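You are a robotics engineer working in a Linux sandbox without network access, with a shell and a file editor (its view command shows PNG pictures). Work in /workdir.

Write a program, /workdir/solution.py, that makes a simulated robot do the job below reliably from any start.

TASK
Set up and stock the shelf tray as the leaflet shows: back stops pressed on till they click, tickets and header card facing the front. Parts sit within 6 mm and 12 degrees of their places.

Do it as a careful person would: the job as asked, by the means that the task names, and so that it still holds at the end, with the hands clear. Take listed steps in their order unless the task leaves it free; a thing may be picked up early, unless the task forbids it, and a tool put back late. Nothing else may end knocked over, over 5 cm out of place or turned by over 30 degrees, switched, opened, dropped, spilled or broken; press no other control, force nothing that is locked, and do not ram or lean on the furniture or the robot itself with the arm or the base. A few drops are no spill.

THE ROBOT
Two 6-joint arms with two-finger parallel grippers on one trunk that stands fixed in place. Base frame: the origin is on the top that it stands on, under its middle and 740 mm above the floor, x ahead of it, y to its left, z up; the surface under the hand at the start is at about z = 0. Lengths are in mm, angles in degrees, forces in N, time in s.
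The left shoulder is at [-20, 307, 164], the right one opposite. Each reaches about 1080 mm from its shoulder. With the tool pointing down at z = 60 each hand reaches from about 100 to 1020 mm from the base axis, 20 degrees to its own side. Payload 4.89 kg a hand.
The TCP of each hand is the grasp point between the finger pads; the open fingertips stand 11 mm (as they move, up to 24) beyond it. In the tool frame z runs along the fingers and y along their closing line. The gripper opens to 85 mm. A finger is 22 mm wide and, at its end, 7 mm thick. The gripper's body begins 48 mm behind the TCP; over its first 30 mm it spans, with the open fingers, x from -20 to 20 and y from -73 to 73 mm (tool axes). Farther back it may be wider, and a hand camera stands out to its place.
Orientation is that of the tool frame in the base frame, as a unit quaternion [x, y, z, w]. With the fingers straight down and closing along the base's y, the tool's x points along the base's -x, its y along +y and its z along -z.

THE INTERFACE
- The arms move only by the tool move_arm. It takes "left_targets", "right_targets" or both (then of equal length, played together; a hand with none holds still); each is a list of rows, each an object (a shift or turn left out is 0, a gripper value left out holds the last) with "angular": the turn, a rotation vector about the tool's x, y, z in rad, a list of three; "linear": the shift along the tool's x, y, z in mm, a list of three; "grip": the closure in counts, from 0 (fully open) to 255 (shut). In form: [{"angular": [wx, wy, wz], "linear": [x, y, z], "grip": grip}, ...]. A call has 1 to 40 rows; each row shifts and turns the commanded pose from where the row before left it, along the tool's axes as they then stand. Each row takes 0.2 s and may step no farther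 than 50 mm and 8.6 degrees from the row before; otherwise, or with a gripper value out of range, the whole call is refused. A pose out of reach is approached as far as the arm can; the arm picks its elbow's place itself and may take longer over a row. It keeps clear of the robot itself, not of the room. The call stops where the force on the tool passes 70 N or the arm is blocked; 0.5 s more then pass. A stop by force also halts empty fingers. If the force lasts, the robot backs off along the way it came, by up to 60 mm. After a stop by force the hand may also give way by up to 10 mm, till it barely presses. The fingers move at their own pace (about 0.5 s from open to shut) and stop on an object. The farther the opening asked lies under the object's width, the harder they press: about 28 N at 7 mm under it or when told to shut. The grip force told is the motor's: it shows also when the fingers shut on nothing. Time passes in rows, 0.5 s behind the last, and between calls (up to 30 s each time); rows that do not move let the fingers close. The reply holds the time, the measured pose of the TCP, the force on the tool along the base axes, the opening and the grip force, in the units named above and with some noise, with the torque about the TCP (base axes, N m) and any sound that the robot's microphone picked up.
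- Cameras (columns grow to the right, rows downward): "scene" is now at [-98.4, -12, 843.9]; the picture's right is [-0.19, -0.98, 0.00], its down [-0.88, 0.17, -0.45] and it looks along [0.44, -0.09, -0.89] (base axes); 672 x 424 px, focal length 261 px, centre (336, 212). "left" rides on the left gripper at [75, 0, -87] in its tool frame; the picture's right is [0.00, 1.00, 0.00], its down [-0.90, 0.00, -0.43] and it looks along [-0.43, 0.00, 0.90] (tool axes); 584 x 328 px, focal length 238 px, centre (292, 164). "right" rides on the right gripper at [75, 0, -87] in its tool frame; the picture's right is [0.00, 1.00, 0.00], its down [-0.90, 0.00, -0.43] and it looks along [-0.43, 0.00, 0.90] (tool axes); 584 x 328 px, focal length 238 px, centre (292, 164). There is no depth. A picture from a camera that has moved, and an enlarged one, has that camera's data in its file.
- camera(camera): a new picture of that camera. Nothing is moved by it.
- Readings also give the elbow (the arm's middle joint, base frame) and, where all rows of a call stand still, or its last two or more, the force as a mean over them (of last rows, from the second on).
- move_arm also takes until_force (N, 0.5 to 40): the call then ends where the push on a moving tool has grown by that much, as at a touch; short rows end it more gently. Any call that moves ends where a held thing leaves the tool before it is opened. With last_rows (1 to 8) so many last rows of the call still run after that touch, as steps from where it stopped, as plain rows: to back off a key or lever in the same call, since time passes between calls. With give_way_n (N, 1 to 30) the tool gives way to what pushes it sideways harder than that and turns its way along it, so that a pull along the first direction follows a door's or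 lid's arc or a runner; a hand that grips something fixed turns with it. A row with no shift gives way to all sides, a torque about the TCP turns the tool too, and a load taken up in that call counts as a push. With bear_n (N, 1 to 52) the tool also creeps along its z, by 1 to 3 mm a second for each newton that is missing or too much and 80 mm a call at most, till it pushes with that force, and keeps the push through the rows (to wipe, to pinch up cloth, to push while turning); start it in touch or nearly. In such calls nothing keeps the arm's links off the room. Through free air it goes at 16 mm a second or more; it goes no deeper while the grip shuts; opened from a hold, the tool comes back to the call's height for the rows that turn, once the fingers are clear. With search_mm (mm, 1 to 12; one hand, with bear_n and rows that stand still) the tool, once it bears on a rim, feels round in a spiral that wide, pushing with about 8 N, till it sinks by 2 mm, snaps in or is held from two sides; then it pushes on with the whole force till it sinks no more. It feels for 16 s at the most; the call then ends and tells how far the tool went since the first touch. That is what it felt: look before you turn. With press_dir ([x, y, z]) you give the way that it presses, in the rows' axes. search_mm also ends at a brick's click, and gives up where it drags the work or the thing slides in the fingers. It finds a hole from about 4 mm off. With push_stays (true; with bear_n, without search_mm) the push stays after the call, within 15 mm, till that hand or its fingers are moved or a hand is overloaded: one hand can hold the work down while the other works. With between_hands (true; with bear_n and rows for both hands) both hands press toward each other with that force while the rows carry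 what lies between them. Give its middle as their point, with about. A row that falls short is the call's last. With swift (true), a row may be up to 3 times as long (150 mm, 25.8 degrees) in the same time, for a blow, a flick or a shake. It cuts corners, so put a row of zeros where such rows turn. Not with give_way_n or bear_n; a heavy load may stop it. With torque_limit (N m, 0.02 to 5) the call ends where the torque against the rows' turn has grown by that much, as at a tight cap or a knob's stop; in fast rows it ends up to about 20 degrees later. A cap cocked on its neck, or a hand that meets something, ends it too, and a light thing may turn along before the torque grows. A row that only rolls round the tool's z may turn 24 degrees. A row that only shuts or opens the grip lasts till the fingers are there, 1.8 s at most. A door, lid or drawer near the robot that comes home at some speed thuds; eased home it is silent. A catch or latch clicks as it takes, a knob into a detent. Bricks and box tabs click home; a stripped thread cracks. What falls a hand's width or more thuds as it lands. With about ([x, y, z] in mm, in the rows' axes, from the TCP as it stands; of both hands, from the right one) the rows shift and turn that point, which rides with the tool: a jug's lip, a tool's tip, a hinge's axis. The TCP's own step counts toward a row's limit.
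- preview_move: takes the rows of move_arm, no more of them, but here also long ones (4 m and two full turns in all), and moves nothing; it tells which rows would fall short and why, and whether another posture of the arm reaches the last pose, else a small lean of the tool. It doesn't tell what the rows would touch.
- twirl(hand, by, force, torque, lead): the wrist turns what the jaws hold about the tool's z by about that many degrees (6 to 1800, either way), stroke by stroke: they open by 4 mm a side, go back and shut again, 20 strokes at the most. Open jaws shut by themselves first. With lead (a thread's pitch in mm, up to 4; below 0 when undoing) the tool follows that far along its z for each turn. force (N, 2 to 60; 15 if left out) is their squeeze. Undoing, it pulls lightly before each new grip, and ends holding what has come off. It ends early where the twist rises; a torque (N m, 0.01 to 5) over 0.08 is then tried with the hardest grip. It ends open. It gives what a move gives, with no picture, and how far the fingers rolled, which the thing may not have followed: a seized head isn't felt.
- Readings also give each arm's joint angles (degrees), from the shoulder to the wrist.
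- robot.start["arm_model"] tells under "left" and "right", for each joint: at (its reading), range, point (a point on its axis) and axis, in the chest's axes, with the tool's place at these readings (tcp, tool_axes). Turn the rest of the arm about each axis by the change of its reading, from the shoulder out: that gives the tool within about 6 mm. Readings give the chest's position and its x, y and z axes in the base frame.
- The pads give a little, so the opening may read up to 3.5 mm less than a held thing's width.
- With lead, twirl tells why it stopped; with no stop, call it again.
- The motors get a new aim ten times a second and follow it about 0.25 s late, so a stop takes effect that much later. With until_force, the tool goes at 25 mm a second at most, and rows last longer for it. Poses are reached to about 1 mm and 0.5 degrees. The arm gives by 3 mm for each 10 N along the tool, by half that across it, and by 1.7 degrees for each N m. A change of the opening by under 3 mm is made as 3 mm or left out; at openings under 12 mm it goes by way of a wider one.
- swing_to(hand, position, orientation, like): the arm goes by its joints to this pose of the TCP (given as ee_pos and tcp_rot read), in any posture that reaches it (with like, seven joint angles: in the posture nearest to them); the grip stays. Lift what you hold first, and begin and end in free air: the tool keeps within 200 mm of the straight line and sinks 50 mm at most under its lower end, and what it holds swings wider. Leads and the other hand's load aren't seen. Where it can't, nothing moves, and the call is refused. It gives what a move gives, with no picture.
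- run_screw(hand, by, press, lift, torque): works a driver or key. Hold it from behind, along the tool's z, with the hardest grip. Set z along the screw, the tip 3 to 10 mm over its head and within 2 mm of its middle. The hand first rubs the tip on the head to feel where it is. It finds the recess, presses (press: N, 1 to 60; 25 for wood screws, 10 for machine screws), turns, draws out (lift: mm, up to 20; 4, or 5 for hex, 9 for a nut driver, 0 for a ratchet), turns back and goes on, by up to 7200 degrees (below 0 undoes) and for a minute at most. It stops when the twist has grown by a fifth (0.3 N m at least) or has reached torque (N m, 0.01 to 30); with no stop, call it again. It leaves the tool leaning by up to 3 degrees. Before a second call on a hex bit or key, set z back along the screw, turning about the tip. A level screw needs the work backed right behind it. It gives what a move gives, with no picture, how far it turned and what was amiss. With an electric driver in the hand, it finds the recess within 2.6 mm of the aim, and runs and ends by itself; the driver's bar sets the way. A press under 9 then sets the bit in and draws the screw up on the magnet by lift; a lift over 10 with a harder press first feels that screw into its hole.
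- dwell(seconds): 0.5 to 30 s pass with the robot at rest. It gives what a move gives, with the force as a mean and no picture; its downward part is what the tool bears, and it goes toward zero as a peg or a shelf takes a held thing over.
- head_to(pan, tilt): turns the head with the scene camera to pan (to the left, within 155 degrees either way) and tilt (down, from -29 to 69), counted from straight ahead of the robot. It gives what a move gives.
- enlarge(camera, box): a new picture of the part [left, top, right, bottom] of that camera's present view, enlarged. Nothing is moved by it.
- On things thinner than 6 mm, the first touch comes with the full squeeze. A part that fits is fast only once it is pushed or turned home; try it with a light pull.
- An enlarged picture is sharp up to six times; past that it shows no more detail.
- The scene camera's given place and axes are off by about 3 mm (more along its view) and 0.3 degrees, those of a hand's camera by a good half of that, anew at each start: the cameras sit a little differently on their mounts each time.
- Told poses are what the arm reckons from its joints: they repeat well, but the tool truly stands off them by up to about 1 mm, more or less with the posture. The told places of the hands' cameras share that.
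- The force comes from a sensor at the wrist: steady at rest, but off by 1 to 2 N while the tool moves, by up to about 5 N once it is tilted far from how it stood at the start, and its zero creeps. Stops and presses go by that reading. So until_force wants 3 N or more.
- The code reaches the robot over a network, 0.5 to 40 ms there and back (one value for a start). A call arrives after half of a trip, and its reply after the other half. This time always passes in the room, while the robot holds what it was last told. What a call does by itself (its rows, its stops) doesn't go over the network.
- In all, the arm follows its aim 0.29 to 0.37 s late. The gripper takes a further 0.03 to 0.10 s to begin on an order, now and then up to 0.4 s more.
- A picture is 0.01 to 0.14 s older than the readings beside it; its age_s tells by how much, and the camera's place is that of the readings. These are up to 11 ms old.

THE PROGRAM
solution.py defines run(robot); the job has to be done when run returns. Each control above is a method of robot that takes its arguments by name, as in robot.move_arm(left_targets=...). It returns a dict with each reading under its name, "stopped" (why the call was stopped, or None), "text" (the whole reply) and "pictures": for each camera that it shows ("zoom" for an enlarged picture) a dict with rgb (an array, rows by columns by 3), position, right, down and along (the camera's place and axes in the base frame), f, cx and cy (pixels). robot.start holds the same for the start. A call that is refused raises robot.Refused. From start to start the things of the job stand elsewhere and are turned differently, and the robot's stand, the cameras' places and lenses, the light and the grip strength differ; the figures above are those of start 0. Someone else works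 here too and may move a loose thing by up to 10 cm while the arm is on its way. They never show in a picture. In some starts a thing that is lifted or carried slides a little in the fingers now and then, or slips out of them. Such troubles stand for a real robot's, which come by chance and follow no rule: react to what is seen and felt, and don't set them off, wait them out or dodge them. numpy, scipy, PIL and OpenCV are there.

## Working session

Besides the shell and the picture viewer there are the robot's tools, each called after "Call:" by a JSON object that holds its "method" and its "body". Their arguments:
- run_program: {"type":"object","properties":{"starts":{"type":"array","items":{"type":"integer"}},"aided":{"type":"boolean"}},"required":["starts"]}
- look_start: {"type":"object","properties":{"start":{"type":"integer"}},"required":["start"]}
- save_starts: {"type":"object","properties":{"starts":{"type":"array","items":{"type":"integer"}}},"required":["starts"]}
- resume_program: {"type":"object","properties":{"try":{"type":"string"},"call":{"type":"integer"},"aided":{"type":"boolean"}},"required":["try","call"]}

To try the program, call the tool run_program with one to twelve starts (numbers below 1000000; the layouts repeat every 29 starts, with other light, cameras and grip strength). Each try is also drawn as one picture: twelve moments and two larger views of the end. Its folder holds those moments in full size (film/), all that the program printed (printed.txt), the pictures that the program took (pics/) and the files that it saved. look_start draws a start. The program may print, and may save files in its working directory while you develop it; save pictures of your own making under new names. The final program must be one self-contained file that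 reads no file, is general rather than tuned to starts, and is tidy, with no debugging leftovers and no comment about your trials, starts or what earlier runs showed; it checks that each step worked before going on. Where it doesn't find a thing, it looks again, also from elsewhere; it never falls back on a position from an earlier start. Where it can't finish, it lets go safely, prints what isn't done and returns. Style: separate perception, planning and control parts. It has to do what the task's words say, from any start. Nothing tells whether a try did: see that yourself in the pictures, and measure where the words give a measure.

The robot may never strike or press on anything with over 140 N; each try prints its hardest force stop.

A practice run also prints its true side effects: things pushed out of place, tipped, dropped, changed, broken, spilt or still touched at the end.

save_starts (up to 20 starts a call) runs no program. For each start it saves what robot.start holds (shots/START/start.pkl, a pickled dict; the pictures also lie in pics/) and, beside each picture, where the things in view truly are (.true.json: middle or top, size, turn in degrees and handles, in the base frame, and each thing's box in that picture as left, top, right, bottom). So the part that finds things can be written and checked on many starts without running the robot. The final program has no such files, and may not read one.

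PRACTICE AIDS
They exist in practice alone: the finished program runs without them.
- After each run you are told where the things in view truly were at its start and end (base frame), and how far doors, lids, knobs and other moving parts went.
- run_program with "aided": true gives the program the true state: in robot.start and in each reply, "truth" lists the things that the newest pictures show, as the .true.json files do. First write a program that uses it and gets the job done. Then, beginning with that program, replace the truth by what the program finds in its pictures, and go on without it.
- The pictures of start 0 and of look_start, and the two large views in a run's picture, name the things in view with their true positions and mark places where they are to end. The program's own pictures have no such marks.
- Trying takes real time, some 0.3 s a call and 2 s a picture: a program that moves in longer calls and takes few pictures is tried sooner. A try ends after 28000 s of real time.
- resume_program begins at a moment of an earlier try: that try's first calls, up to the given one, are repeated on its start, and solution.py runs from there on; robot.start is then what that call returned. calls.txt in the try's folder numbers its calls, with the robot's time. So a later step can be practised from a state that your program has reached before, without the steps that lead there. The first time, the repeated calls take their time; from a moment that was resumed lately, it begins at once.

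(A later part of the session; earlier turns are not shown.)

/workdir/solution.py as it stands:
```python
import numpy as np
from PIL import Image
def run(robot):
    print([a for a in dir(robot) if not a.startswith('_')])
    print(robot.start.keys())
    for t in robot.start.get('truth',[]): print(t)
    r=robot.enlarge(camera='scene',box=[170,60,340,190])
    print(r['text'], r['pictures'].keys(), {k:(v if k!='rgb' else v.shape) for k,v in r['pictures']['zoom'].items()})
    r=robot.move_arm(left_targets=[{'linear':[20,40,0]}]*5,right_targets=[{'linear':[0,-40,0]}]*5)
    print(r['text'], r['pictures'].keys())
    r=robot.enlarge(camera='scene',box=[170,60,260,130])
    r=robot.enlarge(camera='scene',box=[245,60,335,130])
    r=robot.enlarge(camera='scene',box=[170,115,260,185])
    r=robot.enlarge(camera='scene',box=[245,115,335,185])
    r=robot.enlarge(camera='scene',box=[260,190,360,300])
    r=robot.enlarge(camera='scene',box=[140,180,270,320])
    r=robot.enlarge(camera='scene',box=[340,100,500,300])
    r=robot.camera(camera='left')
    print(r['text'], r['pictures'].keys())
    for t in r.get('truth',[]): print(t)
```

```bash
cd /workdir/runs/004_start1; ls -R . | head -60; cat calls.txt; cut -c1-600 printed.txt | head -70
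```

```text
.:
calls.txt
film
film.png
pics
printed.txt
solution.py

./film:
00_0s.png
01_0s.png
02_0s.png
03_0s.png
04_0s.png
05_0s.png
06_2s.png
07_2s.png
08_2s.png
09_2s.png
10_2s.png
11_2s.png

./pics:
000_left.json
000_left.png
000_right.json
000_right.png
000_scene.json
000_scene.png
001_zoom.json
001_zoom.png
003_zoom.json
003_zoom.png
004_zoom.json
004_zoom.png
005_zoom.json
005_zoom.png
006_zoom.json
006_zoom.png
007_zoom.json
007_zoom.png
008_zoom.json
008_zoom.png
009_zoom.json
009_zoom.png
010_left.json
010_left.png
1 0.1 s enlarge
2 1.7 s move_arm
3 1.7 s enlarge
4 1.8 s enlarge
5 1.8 s enlarge
6 1.8 s enlarge
7 1.9 s enlarge
8 1.9 s enlarge
9 1.9 s enlarge
10 2.0 s camera
['Refused', 'start']
dict_keys(['stopped', 'text', 't', 'left_ee_pos', 'left_tcp_rot', 'left_force', 'left_torque', 'left_finger_gap', 'left_grasp_force', 'left_joint angles', 'left_elbow', 'right_ee_pos', 'right_tcp_rot', 'right_force', 'right_torque', 'right_finger_gap', 'right_grasp_force', 'right_joint angles', 'right_elbow', 'chest position', 'chest axes', 'head pan, tilt', 'truth', 'pictures', 'arm_model'])
{'name': 'shelf tray plate', 'centre': [304.0, -9.0, 18.0], 'size': [270.0, 190.0, 36.0], 'yaw': 176.0, 'tilt': 0, 'foot_top_z': [0.0, 36.0]}
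{'name': 'lane divider', 'centre': [235.0, 187.0, 36.0], 'size': [120.0, 4.0, 55.0], 'yaw': 17.0, 'tilt': 0, 'foot_top_z': [8.0, 63.0]}
{'name': 'lane divider', 'centre': [225.0, 219.0, 36.0], 'size': [120.0, 4.0, 55.0], 'yaw': 17.0, 'tilt': 0, 'foot_top_z': [8.0, 63.0]}
{'name': 'lane divider', 'centre': [215.0, 252.0, 36.0], 'size': [120.0, 4.0, 55.0], 'yaw': 17.0, 'tilt': 0, 'foot_top_z': [8.0, 63.0]}
{'name': 'lane divider', 'centre': [205.0, 284.0, 36.0], 'size': [120.0, 4.0, 55.0], 'yaw': 17.0, 'tilt': 0, 'foot_top_z': [8.0, 63.0]}
{'name': 'front fence', 'centre': [503.0, -3.0, 26.0], 'size': [226.0, 4.0, 36.0], 'yaw': -88.0, 'tilt': 0, 'foot_top_z': [8.0, 44.0]}
{'name': 'header card', 'centre': [603.0, -267.0, 73.0], 'size': [200.0, 4.0, 130.0], 'yaw': -57.0, 'tilt': 0, 'foot_top_z': [8.0, 138.0]}
{'name': 'mini liner carton', 'centre': [255.0, -505.0, 44.0], 'size': [58.0, 42.0, 88.0], 'yaw': 4.0, 'tilt': 0, 'foot_top_z': [0.0, 88.0]}
{'name': 'purple price ticket', 'centre': [225.0, -304.0, 24.0], 'size': [50.0, 4.0, 32.0], 'yaw': -58.0, 'tilt': 0, 'foot_top_z': [8.0, 40.0]}
{'name': 'cotton swab carton', 'centre': [451.0, -197.0, 44.0], 'size': [58.0, 42.0, 88.0], 'yaw': 142.0, 'tilt': 0, 'foot_top_z': [0.0, 88.0]}
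{'name': 'green price ticket', 'centre': [145.0, -177.0, 24.0], 'size': [50.0, 4.0, 32.0], 'yaw': -58.0, 'tilt': 0, 'foot_top_z': [8.0, 40.0]}
{'name': 'fabric plaster carton', 'centre': [357.0, -216.0, 44.0], 'size': [58.0, 42.0, 88.0], 'yaw': -172.0, 'tilt': 0, 'foot_top_z': [0.0, 88.0]}
{'name': 'red price ticket', 'centre': [185.0, -241.0, 24.0], 'size': [50.0, 4.0, 32.0], 'yaw': -58.0, 'tilt': 0, 'foot_top_z': [8.0, 40.0]}
{'name': 'back stop', 'centre': [294.0, 416.0, 8.0], 'size': [44.0, 20.0, 72.0], 'yaw': -46.0, 'tilt': 96, 'foot_top_z': [-6.0, 22.0]}
{'name': 'back stop', 'centre': [382.0, 315.0, 8.0], 'size': [44.0, 20.0, 72.0], 'yaw': -177.0, 'tilt': 96, 'foot_top_z': [-6.0, 22.0]}
{'name': 'back stop', 'centre': [497.0, 328.0, 8.0], 'size': [44.0, 20.0, 72.0], 'yaw': 146.0, 'tilt': 96, 'foot_top_z': [-6.0, 22.0]}
3.26 times; it has an f, cx and cy of its own dict_keys(['zoom']) {'position': array([-94.5, -12.9, 847.6]), 'right': array([-0.1938, -0.9811,  0.    ]), 'down': array([-0.8493,  0.1677, -0.5006]), 'along': array([ 0.4911, -0.097 , -0.8657]), 'f': 999.2, 'cx': 600.2, 'cy': 495.8, 'age_s': 0.056, 'rgb': (424, 672, 3)}
t: 1.7
left_ee_pos: [543.9, 439.5, 266.9]
left_tcp_rot: [0.0, 1.0, -0.003, 0.002]
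left_force: [0.1, 0.1, -0.2]
left_torque: [-0.02, 0.02, -0.02]
left_finger_gap: 85.1
left_grasp_force: 0.1
left_joint angles: [-18.6, -2.6, 0.0, 104.4, 101.9, 89.7, -18.5]
left_elbow: [44.0, 407.0, 589.0]
right_ee_pos: [482.7, -486.8, 275.4]
right_tcp_rot: [0.0, 1.0, 0.002, 0.001]
right_force: [-0.1, 0.5, -0.1]
right_torque: [-0.07, -0.01, 0.0]
right_finger_gap: 85.1
right_grasp_force: 0.0
right_joint angles: [-27.4, -10.9, 0.0, 110.3, 99.3, 89.7, -27.4]
right_elbow: [-7.9, -376.9, 581.0]
left joints allow a turn about the tool's z of: [150.0, -190.0]
right joints allow a turn about the tool's z of: [200.0, -140.0]
chest position: [0.1, -0.0, 164.1]
chest axes: [[1.0, 0.0001, 0.0], [-0.0001, 1.0, 0.0], [0.0, 0.0, 1.0]]
head pan, tilt: [-11.2, 60.0] dict_keys([])
taken dict_keys(['left'])
{'name': 'shelf tray plate', 'centre': [304.0, -9.0, 18.0], 'size': [270.0, 190.0, 36.0], 'yaw': 176.0, 'tilt': 0, 'foot_top_z': [0.0, 36.0]}
{'name': 'lane divider', 'centre': [235.0, 187.0, 36.0], 'size': [120.0, 4.0, 55.0], 'yaw': 17.0, 'tilt': 0, 'foot_top_z': [8.0, 63.0]}
{'name': 'lane divider', 'centre': [225.0, 219.0, 36.0], 'size': [120.0, 4.0, 55.0], 'yaw': 17.0, 'tilt': 0, 'foot_top_z': [8.0, 63.0]}
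{'name': 'lane divider', 'centre': [215.0, 252.0, 36.0], 'size': [120.0, 4.0, 55.0], 'yaw': 17.0, 'tilt': 0, 'foot_top_z': [8.0, 63.0]}
{'name': 'lane divider', 'centre': [205.0, 284.0, 36.0], 'size': [120.0, 4.0, 55.0], 'yaw': 17.0, 'tilt': 0, 'foot_top_z': [8.0, 63.0]}
{'name': 'front fence', 'centre': [503.0, -3.0, 26.0], 'size': [226.0, 4.0, 36.0], 'yaw': -88.0, 'tilt': 0, 'foot_top_z': [8.0, 44.0]}
{'name': 'header card', 'centre': [603.0, -267.0, 73.0], 'size': [200.0, 4.0, 130.0], 'yaw': -57.0, 'tilt': 0, 'foot_top_z': [8.0, 138.0]}
{'name': 'mini liner carton', 'centre': [255.0, -505.0, 44.0], 'size': [58.0, 42.0, 88.0], 'yaw': 4.0, 'tilt': 0, 'foot_top_z': [0.0, 88.0]}
{'name': 'purple price ticket', 'centre': [225.0, -304.0, 24.0], 'size': [50.0, 4.0, 32.0], 'yaw': -58.0, 'tilt': 0, 'foot_top_z': [8.0, 40.0]}
{'name': 'cotton swab carton', 'centre': [451.0, -197.0, 44.0], 'size': [58.0, 42.0, 88.0], 'yaw': 142.0, 'tilt': 0, 'foot_top_z': [0.0, 88.0]}
{'name': 'green price ticket', 'centre': [145.0, -177.0, 24.0], 'size': [50.0, 4.0, 32.0], 'yaw': -58.0, 'tilt': 0, 'foot_top_z': [8.0, 40.0]}
{'name': 'fabric plaster carton', 'centre': [357.0, -216.0, 44.0], 'size': [58.0, 42.0, 88.0], 'yaw': -172.0, 'tilt': 0, 'foot_top_z': [0.0, 88.0]}
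{'name': 'red price ticket', 'centre': [185.0, -241.0, 24.0], 'size': [50.0, 4.0, 32.0], 'yaw': -58.0, 'tilt': 0, 'foot_top_z': [8.0, 40.0]}
{'name': 'back stop', 'centre': [294.0, 416.0, 8.0], 'size': [44.0, 20.0, 72.0], 'yaw': -46.0, 'tilt': 96, 'foot_top_z': [-6.0, 22.0]}
{'name': 'back stop', 'centre': [382.0, 315.0, 8.0], 'size': [44.0, 20.0, 72.0], 'yaw': -177.0, 'tilt': 96, 'foot_top_z': [-6.0, 22.0]}
{'name': 'back stop', 'centre': [497.0, 328.0, 8.0], 'size': [44.0, 20.0, 72.0], 'yaw': 146.0, 'tilt': 96, 'foot_top_z': [-6.0, 22.0]}
```

```bash
cd /workdir; cat > tile.py <<'E'
import sys
from PIL import Image
def tile(out,files,cols=2,scale=1.0):
    ims=[Image.open(f).convert('RGB') for f in files]
    if scale!=1: ims=[i.resize((int(i.width*scale),int(i.height*scale)),Image.LANCZOS) for i in ims]
    w=max(i.width for i in ims);h=max(i.height for i in ims)
    rows=(len(ims)+cols-1)//cols
    S=Image.new('RGB',(w*cols,h*rows))
    for k,i in enumerate(ims): S.paste(i,((k%cols)*w,(k//cols)*h))
    S.save(out)
if __name__=='__main__':
    tile(sys.argv[1],sys.argv[4:],int(sys.argv[2]),float(sys.argv[3]))
E
P=runs/004_start1/pics; python3 tile.py /tmp/a.png 2 1 $P/003_zoom.png $P/004_zoom.png $P/005_zoom.png $P/006_zoom.png;  python3 tile.py /tmp/b.png 2 1 $P/007_zoom.png $P/008_zoom.png $P/009_zoom.png $P/010_left.png
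```

```text
(no output)
```

View /tmp/a.png

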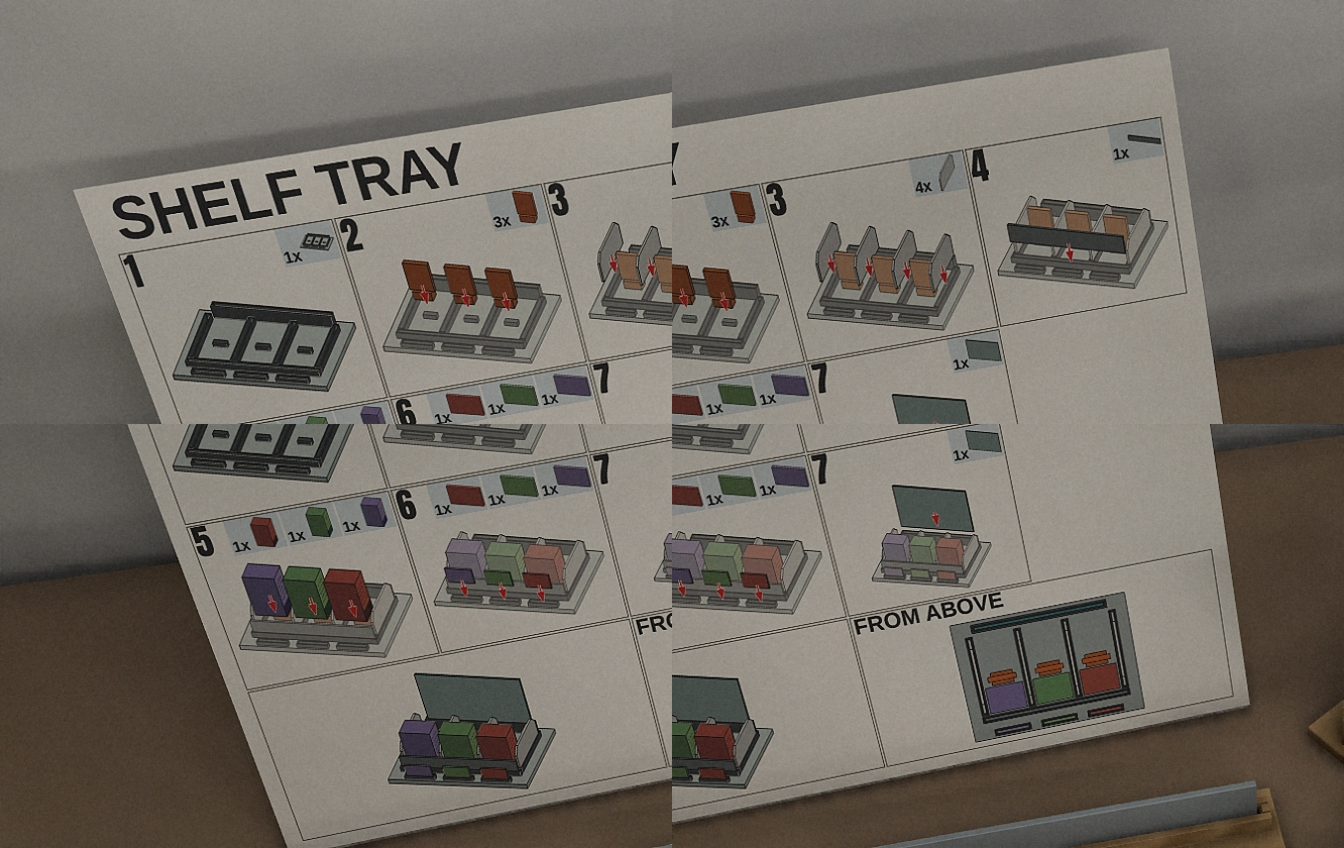

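View /tmp/b.png

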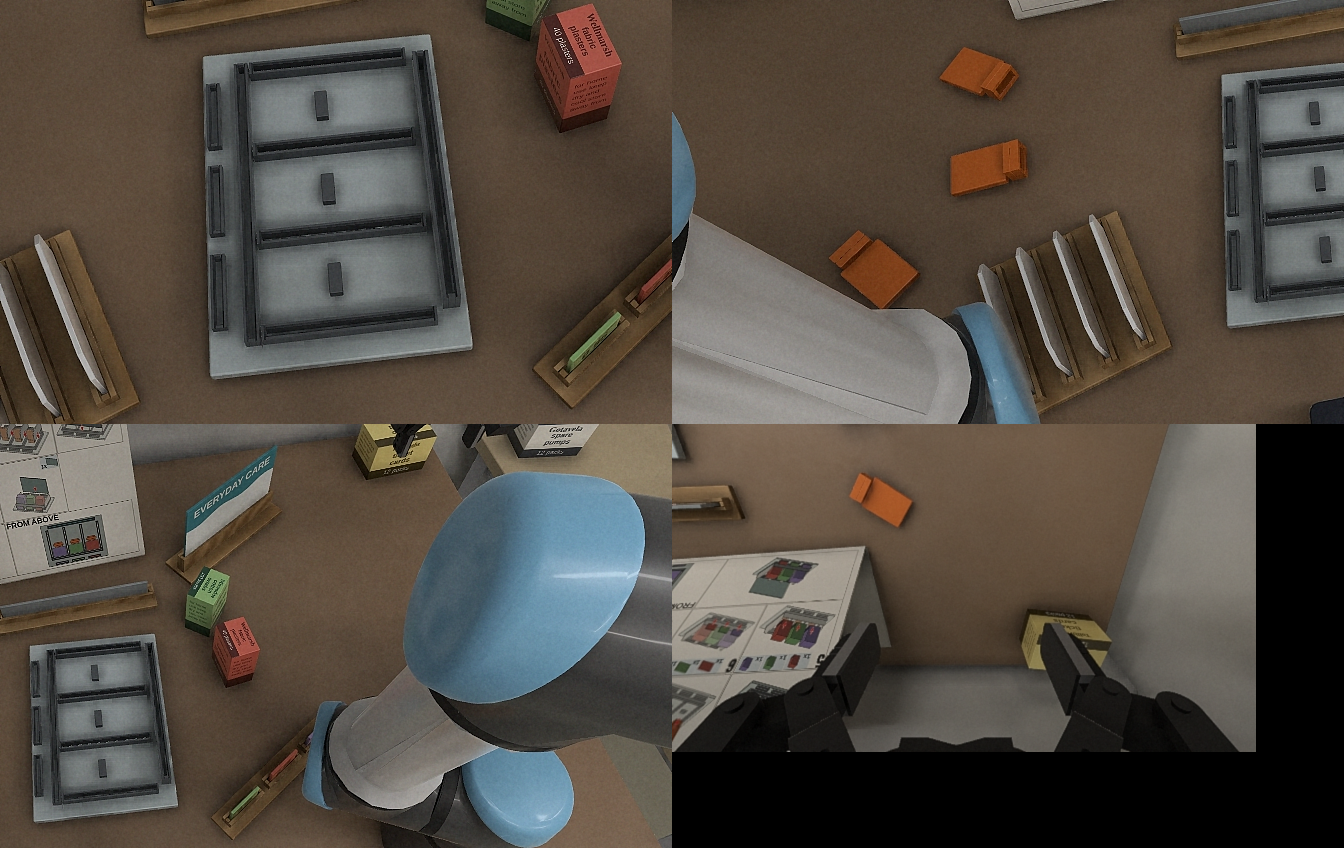

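```bash
mkdir -p /workdir/dev; cd /workdir/dev; cat > xlib.py <<'E'
import numpy as np, pickle
from scipy.spatial.transform import Rotation as Rot
def Rz(d): return Rot.from_euler('z',d,degrees=True).as_matrix()
def Ry(d): return Rot.from_euler('y',d,degrees=True).as_matrix()
def Rx(d): return Rot.from_euler('x',d,degrees=True).as_matrix()
DOWN=np.diag([-1.,1,-1])
class X:
    def __init__(s,robot):
        s.robot=robot; s.r=robot.start; s.log=[]
    def upd(s,r):
        if 'left_ee_pos' in r: s.r=r
        return r
    def pose(s,h):
        return np.array(s.r[h+'_ee_pos']),Rot.from_quat(s.r[h+'_tcp_rot']).as_matrix()
    def rows(s,h,p,R,step=45,ang=8,grip=None):
        p0,R0=s.pose(h)
        rv=Rot.from_matrix(R0.T@R).as_rotvec()
        n=int(max(1,np.ceil(np.linalg.norm(p-p0)/step),np.ceil(np.degrees(np.linalg.norm(rv))/ang)))
        rows=[];Rc=R0
        for i in range(n):
            row={'linear':(Rc.T@((p-p0)/n)).tolist(),'angular':(rv/n).tolist()}
            if grip is not None: row['grip']=grip
            rows.append(row);Rc=Rc@Rot.from_rotvec(rv/n).as_matrix()
        return rows
    def go(s,h,p,R,step=45,ang=8,grip=None,hold=1,**kw):
        p=np.array(p,float)
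        rows=s.rows(h,p,R,step,ang,grip)+[{}]*hold
        r=s.upd(s.robot.move_arm(**{h+'_targets':rows},**kw))
        p1,R1=s.pose(h)
        print('go',h,np.round(p,1),'err',np.round(p1-p,2),np.round(np.degrees(Rot.from_matrix(R1@R.T).as_rotvec()),2),'F',r[h+'_force'],'gap',r[h+'_finger_gap'],r['stopped'],r[h+'_joint angles'])
        return r
    def grip(s,h,g):
        r=s.upd(s.robot.move_arm(**{h+'_targets':[{'grip':int(g)}]}))
        print('grip',g,r[h+'_finger_gap'],r[h+'_grasp_force'],r[h+'_force'])
        return r
    def keep(s,p,cam,tag):
        s.log.append(dict(pic=p,cam=cam,tag=tag,state={k:v for k,v in s.r.items() if k not in('pictures','text')}))
        return p
    def shot(s,cam,tag=''):
        return s.keep(s.robot.camera(camera=cam)['pictures'][cam],cam,tag)
    def zoom(s,cam,box,tag=''):
        return s.keep(s.robot.enlarge(camera=cam,box=[int(b) for b in box])['pictures']['zoom'],cam,tag)
    def look(s,h,target,dist,yaw,pitch=0):
        R=Rz(yaw)@DOWN@Ry(pitch)
        al=R@np.array([-0.43,0,0.903]); c=np.array(target)-al*dist
        return s.go(h,c-R@np.array([75,0,-87.]),R)
    def save(s,name='log.pkl'): pickle.dump(s.log,open(name,'wb'))
def cbox(z,cx=292,cy=164,w=584,h=328): return [cx-w/2/z,cy-h/2/z,cx+w/2/z,cy+h/2/z]
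E
cat > e1.py <<'E'
def run(robot):
    x=X(robot)
    x.go('right',[450,-500,300],DOWN)
    x.go('left',[450,100,330],DOWN)
    for k in range(3):
        r=x.upd(robot.move_arm(left_targets=[{}]));print(r['left_ee_pos'],r['left_tcp_rot'],r['t'])
    # plate
    for yaw,pitch,d in [(0,25.5,300),(0,0,280),(90,0,280),(90,25.5,300),(-90,0,280),(-90,-20,280),(0,-20,280)]:
        x.look('left',[328,0,10],d,yaw,pitch) if yaw!=-90 or pitch!=0 else (x.look('left',[328,0,10],d,0,0),x.look('left',[328,0,10],d,yaw,pitch))
        x.zoom('left',cbox(1.25),f'plate')
        for cx,cy in [(230,125),(354,125),(230,203),(354,203)]:
            x.zoom('left',cbox(3.6,cx,cy),'plate')
    # leaflet
    x.look('left',[580,79,130],300,0,-25)
    x.shot('left')
    for cy in (100,164,228):
        for cx in (170,250,330,410):
            x.zoom('left',cbox(5,cx,cy),'leaflet')
    x.save()
E
cat xlib.py e1.py > ../solution.py
```

```text
(no output)
```

Call:
{"method": "run_program", "body": {"starts": [22], "aided": true}}

```text
start 22: the program ran to its end; ended at 29 s after 62 calls; force stops 0; side effects: none; picture: runs/005_start22/film.png
truly, at the start (base frame, mm): shelf tray plate middle [328.0, 0.0, 18.0], turned -90.0 degrees; lane divider middle [219.0, 194.0, 36.0], turned 8.0 degrees; lane divider middle [215.0, 228.0, 36.0], turned 8.0 degrees; lane divider middle [210.0, 262.0, 36.0], turned 8.0 degrees; lane divider middle [205.0, 295.0, 36.0], turned 8.0 degrees; front fence middle [472.0, -1.0, 26.0], turned -93.0 degrees; header card middle [452.0, -274.0, 73.0], turned -91.0 degrees; mini liner carton middle [323.0, -209.0, 44.0], turned 52.0 degrees; cotton swab carton middle [306.0, -459.0, 44.0], turned -46.0 degrees; green price ticket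 middle [188.0, -135.0, 24.0], turned -92.0 degrees; fabric plaster carton middle [556.0, -229.0, 44.0], turned 152.0 degrees; red price ticket middle [186.0, -210.0, 24.0], turned -92.0 degrees; back stop middle [332.0, 303.0, 36.0], turned -63.0 degrees; back stop middle [388.0, 415.0, 8.0], turned 28.0 degrees; back stop middle [555.0, 369.0, 8.0], turned -117.0 degrees; shelf tray leaflet middle [627.0, 79.0, 133.0], turned -88.0 degrees
truly, at the end (base frame, mm): shelf tray plate middle [328.0, 0.0, 18.0], turned -90.0 degrees; lane divider middle [219.0, 194.0, 36.0], turned 8.0 degrees; lane divider middle [215.0, 228.0, 36.0], turned 8.0 degrees; lane divider middle [210.0, 262.0, 36.0], turned 8.0 degrees; lane divider middle [205.0, 295.0, 36.0], turned 8.0 degrees; front fence middle [472.0, -1.0, 26.0], turned -93.0 degrees; header card middle [452.0, -274.0, 73.0], turned -91.0 degrees; mini liner carton middle [323.0, -209.0, 44.0], turned 52.0 degrees; cotton swab carton middle [306.0, -459.0, 44.0], turned -46.0 degrees; green price ticket middle [188.0, -135.0, 24.0], turned -92.0 degrees; fabric plaster carton middle [556.0, -229.0, 44.0], turned 152.0 degrees; red price ticket middle [186.0, -210.0, 24.0], turned -92.0 degrees; back stop middle [332.0, 303.0, 36.0], turned -63.0 degrees; back stop middle [388.0, 415.0, 8.0], turned 28.0 degrees; back stop middle [555.0, 369.0, 8.0], turned -117.0 degrees; shelf tray leaflet middle [627.0, 79.0, 133.0], turned -88.0 degrees
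go right [ 450. -500.  300.] err [-0.5  0.4 -0.2] [ 0.   -0.11  0.11] F [0.2, -0.1, 0.2] gap 85.2 None [-31.3, -16.0, 0.0, 110.5, 94.6, 89.9, -31.4]
go left [450. 100. 330.] err [-0.3  0.3  0.1] [0. 0. 0.] F [0.2, -0.2, 0.3] gap 85.2 None [24.0, -0.8, 0.0, 93.2, 92.5, 90.0, 24.0]
[450.0, 100.3, 330.1] [0.0, 1.0, 0.0, 0.0] 4.0
[450.0, 100.3, 330.1] [0.0, 1.0, 0.0, 0.0] 4.8
[450.0, 100.3, 330.1] [0.0, 1.0, 0.0, 0.0] 5.6
go left [358.4   0.  199.2] err [-0.23 -0.9  -0.13] [ 0.17  0.15 -0.27] F [-1.2, 1.2, -1.3] gap 85.2 None [33.1, 13.9, 0.0, 94.2, 86.1, 76.6, 30.2]
go left [282.6   0.  175.8] err [ 0.7  -0.1  -0.14] [-0.46  0.    0.23] F [-0.1, 0.5, 0.0] gap 85.2 None [45.5, 0.3, 0.0, 115.7, 116.3, 89.7, 45.7]
go left [328.  -45.4 175.8] err [-0.7  -0.2  -0.04] [ 0.41  0.08 -0.16] F [-0.4, 0.6, -0.3] gap 85.2 None [45.8, 8.9, 0.0, 106.0, 114.7, 90.2, 135.7]
go left [328.   30.4 199.2] err [ 0.2   0.37 -0.53] [-0.39 -0.5   0.36] F [-0.7, 1.2, 1.4] gap 85.2 None [26.7, -10.4, 0.0, 129.0, 131.3, 67.3, 119.5]
go left [282.6   0.  175.8] err [-0.2   0.3  -0.14] [ 0.46  0.11 -0.11] F [0.3, 0.5, 0.1] gap 85.2 None [45.8, 0.6, 0.0, 115.2, 115.4, 90.2, 45.7]
go left [328.   45.4 175.8] err [-0.1  -0.9  -0.44] [-0.    0.32  0.16] F [-0.5, 0.1, -0.3] gap 85.2 None [37.5, -1.4, 0.0, 117.3, 115.6, 89.8, -52.3]
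go left [328.   99.4 150.3] err [0.2  0.32 0.99] [-0.19 -0.2  -0.21] F [-0.5, 1.1, 1.3] gap 85.2 None [19.5, -13.3, 0.0, 135.9, 129.7, 71.1, -69.6]
go left [228.6   0.  150.3] err [ 0.68  0.5  -0.71] [-0.21 -0.28 -0.15] F [0.9, 0.2, 0.3] gap 85.2 None [60.1, -1.3, 0.0, 127.3, 136.5, 107.3, 58.4]
go left [453.3  79.  273.8] err [ 0.16 -0.4  -0.05] [0.09 0.29 0.14] F [0.1, -0.6, -0.4] gap 85.2 None [32.1, -4.5, 0.0, 113.9, 130.6, 103.0, 29.9]
```

```bash
cd /workdir; ls runs/005_start22 runs/005_start22/pics | grep -v json | tr '\n' ' '; P=runs/005_start22/pics; F=($(ls $P/*zoom.png)); python3 tile.py /tmp/a.png 2 1.15 ${F[@]:1:4} ${F[0]} ${F[5]};  python3 tile.py /tmp/b.png 2 1.15 ${F[@]:11:4} ${F[10]} ${F[30]}; python3 tile.py /tmp/c.png 3 0.9 ${F[@]:35:12}
```

```text
runs/005_start22: calls.txt film film.png log.pkl pics printed.txt solution.py  runs/005_start22/pics: 000_left.png 000_right.png 000_scene.png 008_zoom.png 009_zoom.png 010_zoom.png 011_zoom.png 012_zoom.png 014_zoom.png 015_zoom.png 016_zoom.png 017_zoom.png 018_zoom.png 021_zoom.png 022_zoom.png 023_zoom.png 024_zoom.png 025_zoom.png 027_zoom.png 028_zoom.png 029_zoom.png 030_zoom.png 031_zoom.png 035_zoom.png 036_zoom.png 037_zoom.png 038_zoom.png 039_zoom.png 041_zoom.png 042_zoom.png 043_zoom.png 044_zoom.png 046_zoom.png 048_zoom.png 049_zoom.png 050_zoom.png 051_zoom.png 052_zoom.png 055_left.png 056_zoom.png 057_zoom.png 058_zoom.png 059_zoom.png 060_zoom.png 061_zoom.png 062_zoom.png 063_zoom.png 064_zoom.png 065_zoom.png 066_zoom.png 067_zoom.png 
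```

View /tmp/a.png

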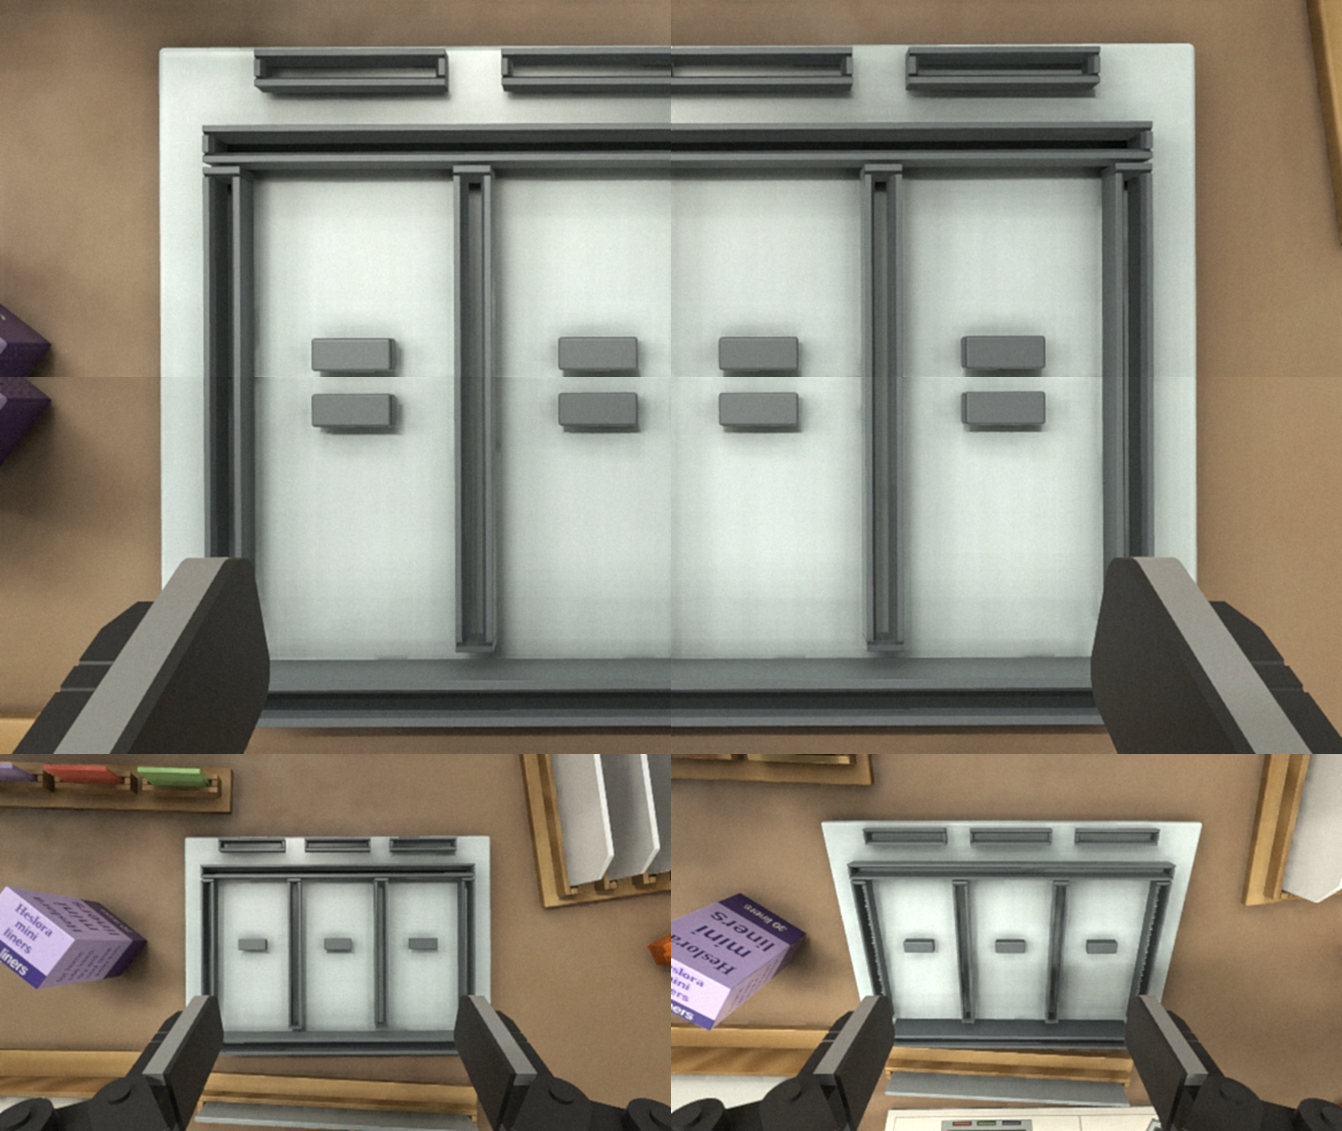

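View /tmp/b.png

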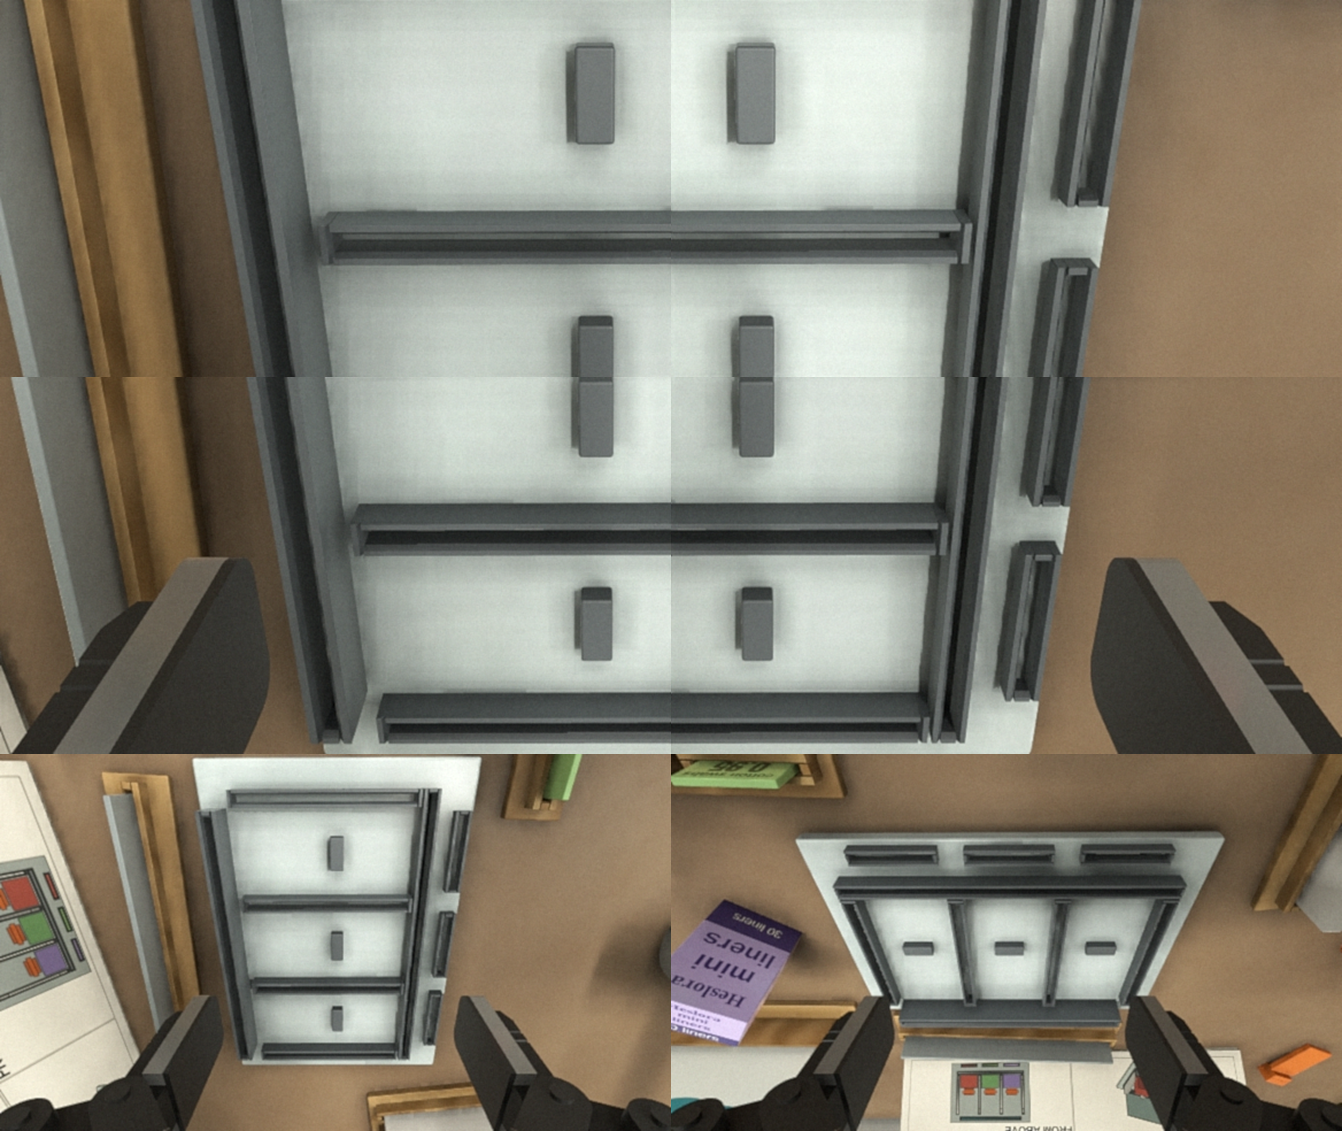

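View /tmp/c.png

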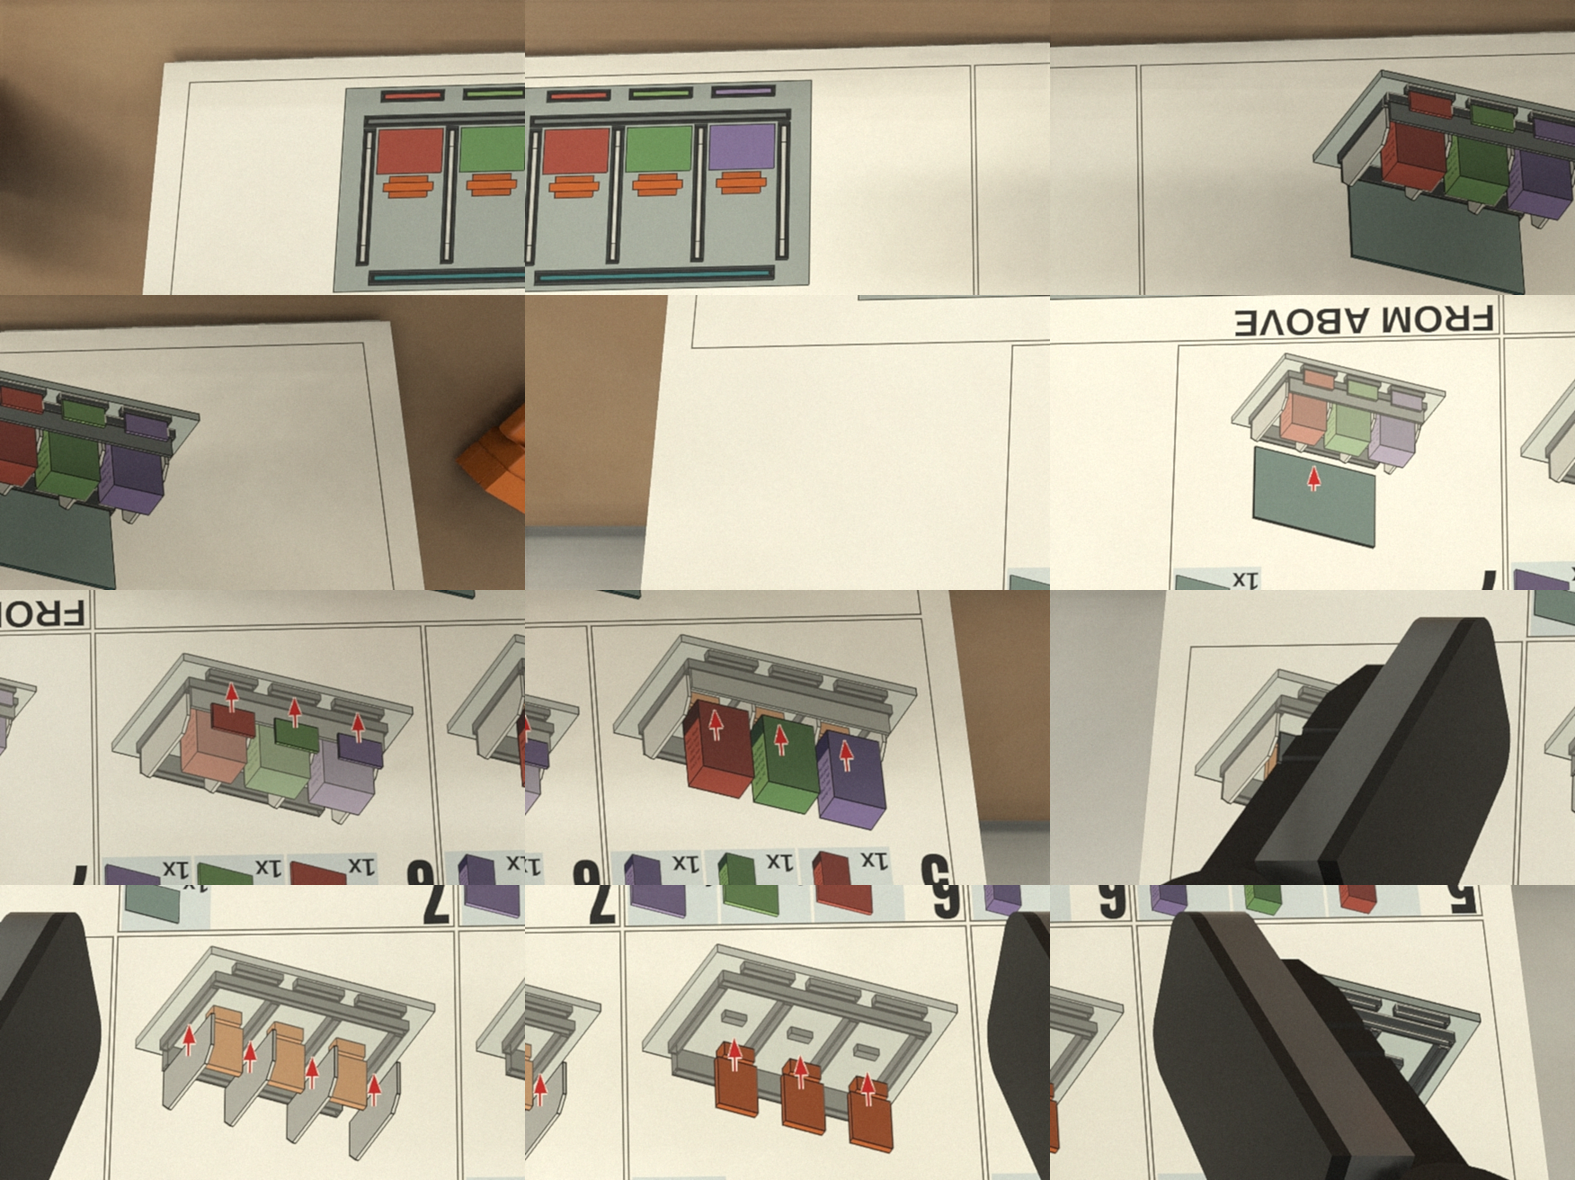

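```bash
cd /workdir; python3 - <<'E'
import pickle,numpy as np,json
from PIL import Image,ImageDraw
ims=[]
for s in range(29):
    d=pickle.load(open(f'shots/{s}/start.pkl','rb'))['pictures']['scene']
    th=json.load(open(f'shots/{s}/pics/000_scene.true.json'))['things']
    ff=[t for t in th if t['name']=='front fence'][0]
    P=np.array([640,ff['centre'][1]+80,110])-d['position']
    u=d['cx']+d['f']*(P@d['right'])/(P@d['along']);v=d['cy']+d['f']*(P@d['down'])/(P@d['along'])
    k=d['f']/300
    im=Image.fromarray(d['rgb']).crop((int(u-110*k),int(v-65*k),int(u+110*k),int(v+75*k))).resize((330,210),Image.LANCZOS)
    ImageDraw.Draw(im).text((3,3),str(s),fill=(255,0,0)); ims.append(im)
S=Image.new('RGB',(330*5,210*6))
for k,i in enumerate(ims): S.paste(i,((k%5)*330,(k//5)*210))
S.save('/tmp/a.png')
E
```

```text
(no output)
```

View /tmp/a.png

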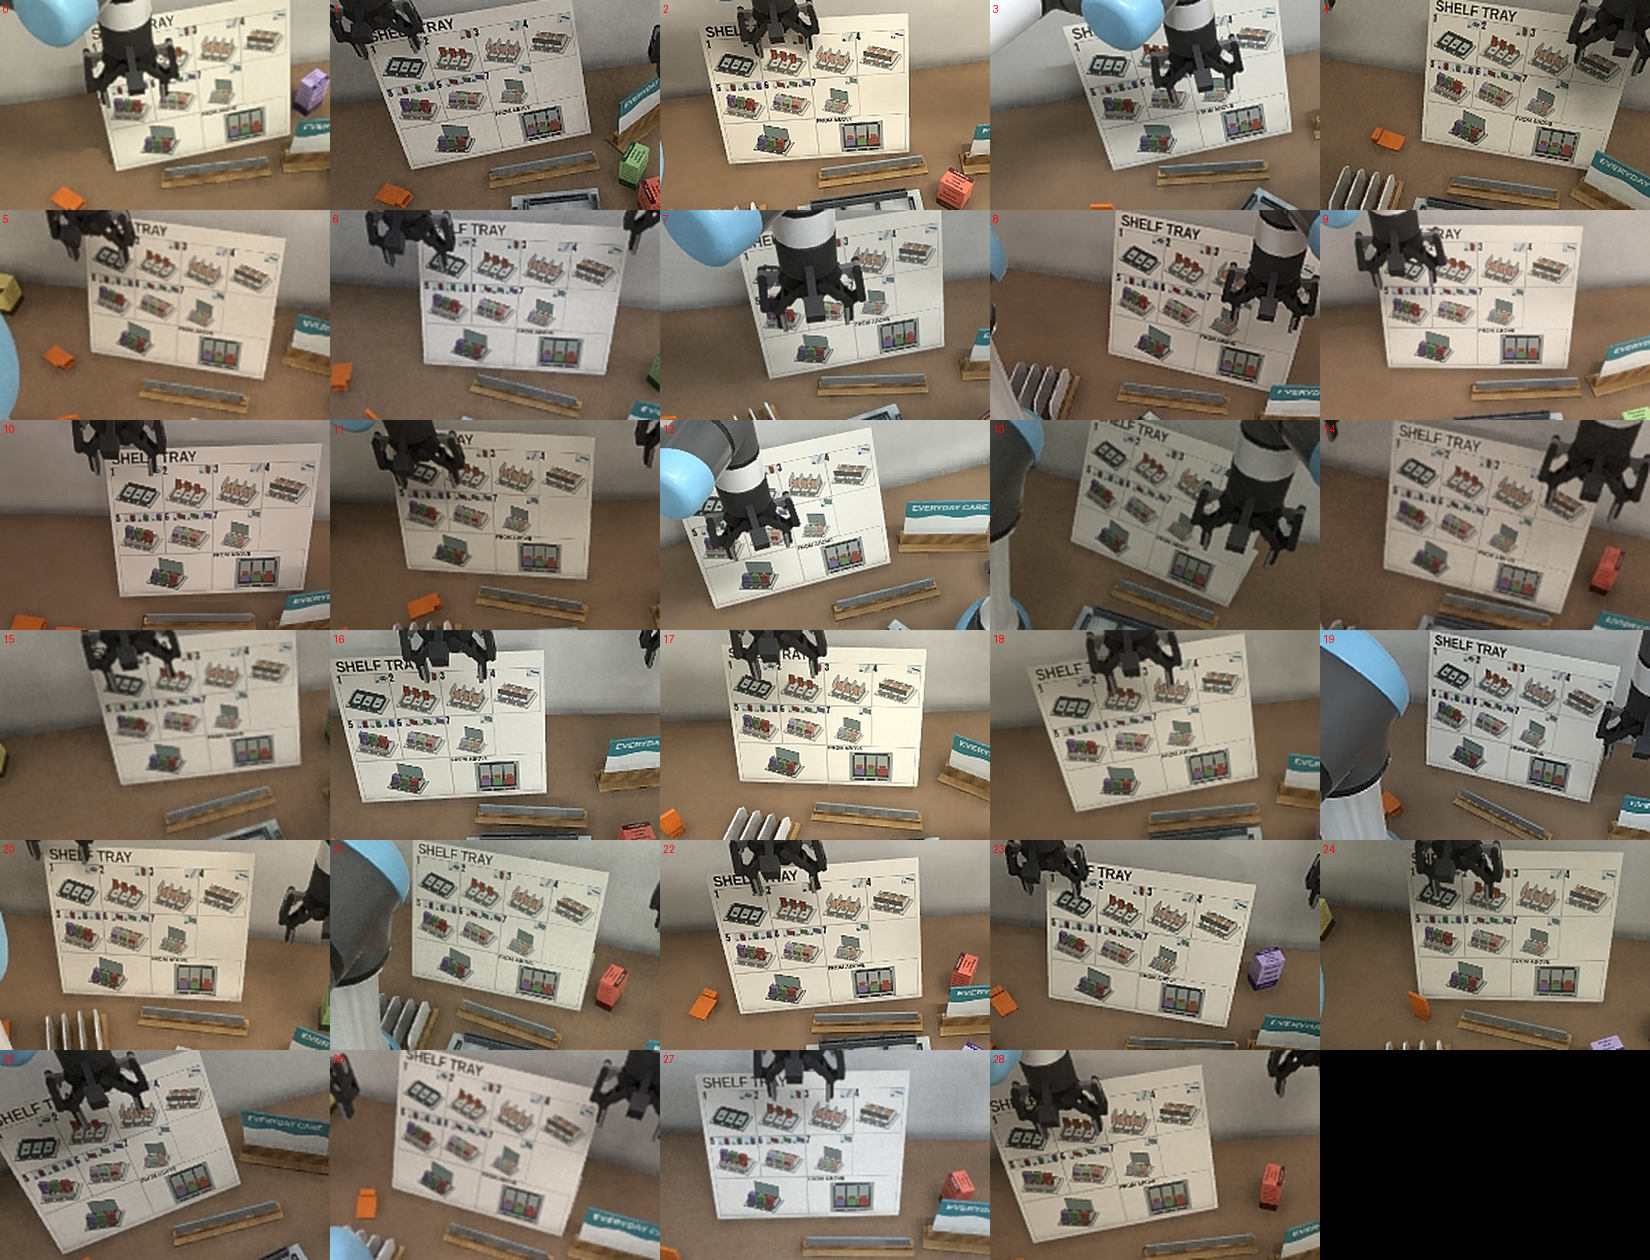

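```bash
cd /workdir/dev; cat > e2.py <<'E'
def run(robot):
    x=X(robot)
    for g in [40,80,120,160,180,200,210,220,230,255,0]:
        x.grip('left',g)
        if g in (120,200,255): x.shot('left','grip%d'%g)
    def views(h,tag,tg,vs,z):
        for yaw,pitch,d in vs:
            p,R=x.pose(h); 
            x.go(h,[p[0],p[1],max(p[2],240)],R)
            x.look(h,tg,d,yaw,pitch)
            x.zoom(h,cbox(z),tag)
    views('left','lying',[388,415,8],[(0,25.5,220),(-62,-15,240),(28,-15,240),(118,-15,240)],4.5)
    views('left','standing',[332,303,36],[(117,-15,240),(27,-15,240),(-63,-15,240),(0,25.5,240)],4)
    views('left','div',[212,245,36],[(0,25.5,260),(98,-15,260),(8,-15,260)],2.2)
    views('left','fence',[472,-1,26],[(0,-15,260),(0,25.5,260),(90,0,280)],1.8)
    x.go('left',[450,300,300],DOWN)
    views('right','ticket',[186,-210,24],[(0,-5,260),(0,25.5,260),(90,-10,280),(179,-10,260)],2.0)
    views('right','header',[452,-274,73],[(90,-10,300),(0,-15,300),(0,25.5,300)],1.5)
    views('right','carton',[306,-459,44],[(-46,-15,280),(44,-15,280),(134,-15,280)],2.5)
    x.save()
E
cat xlib.py e2.py > ../solution.py
```

```text
(no output)
```

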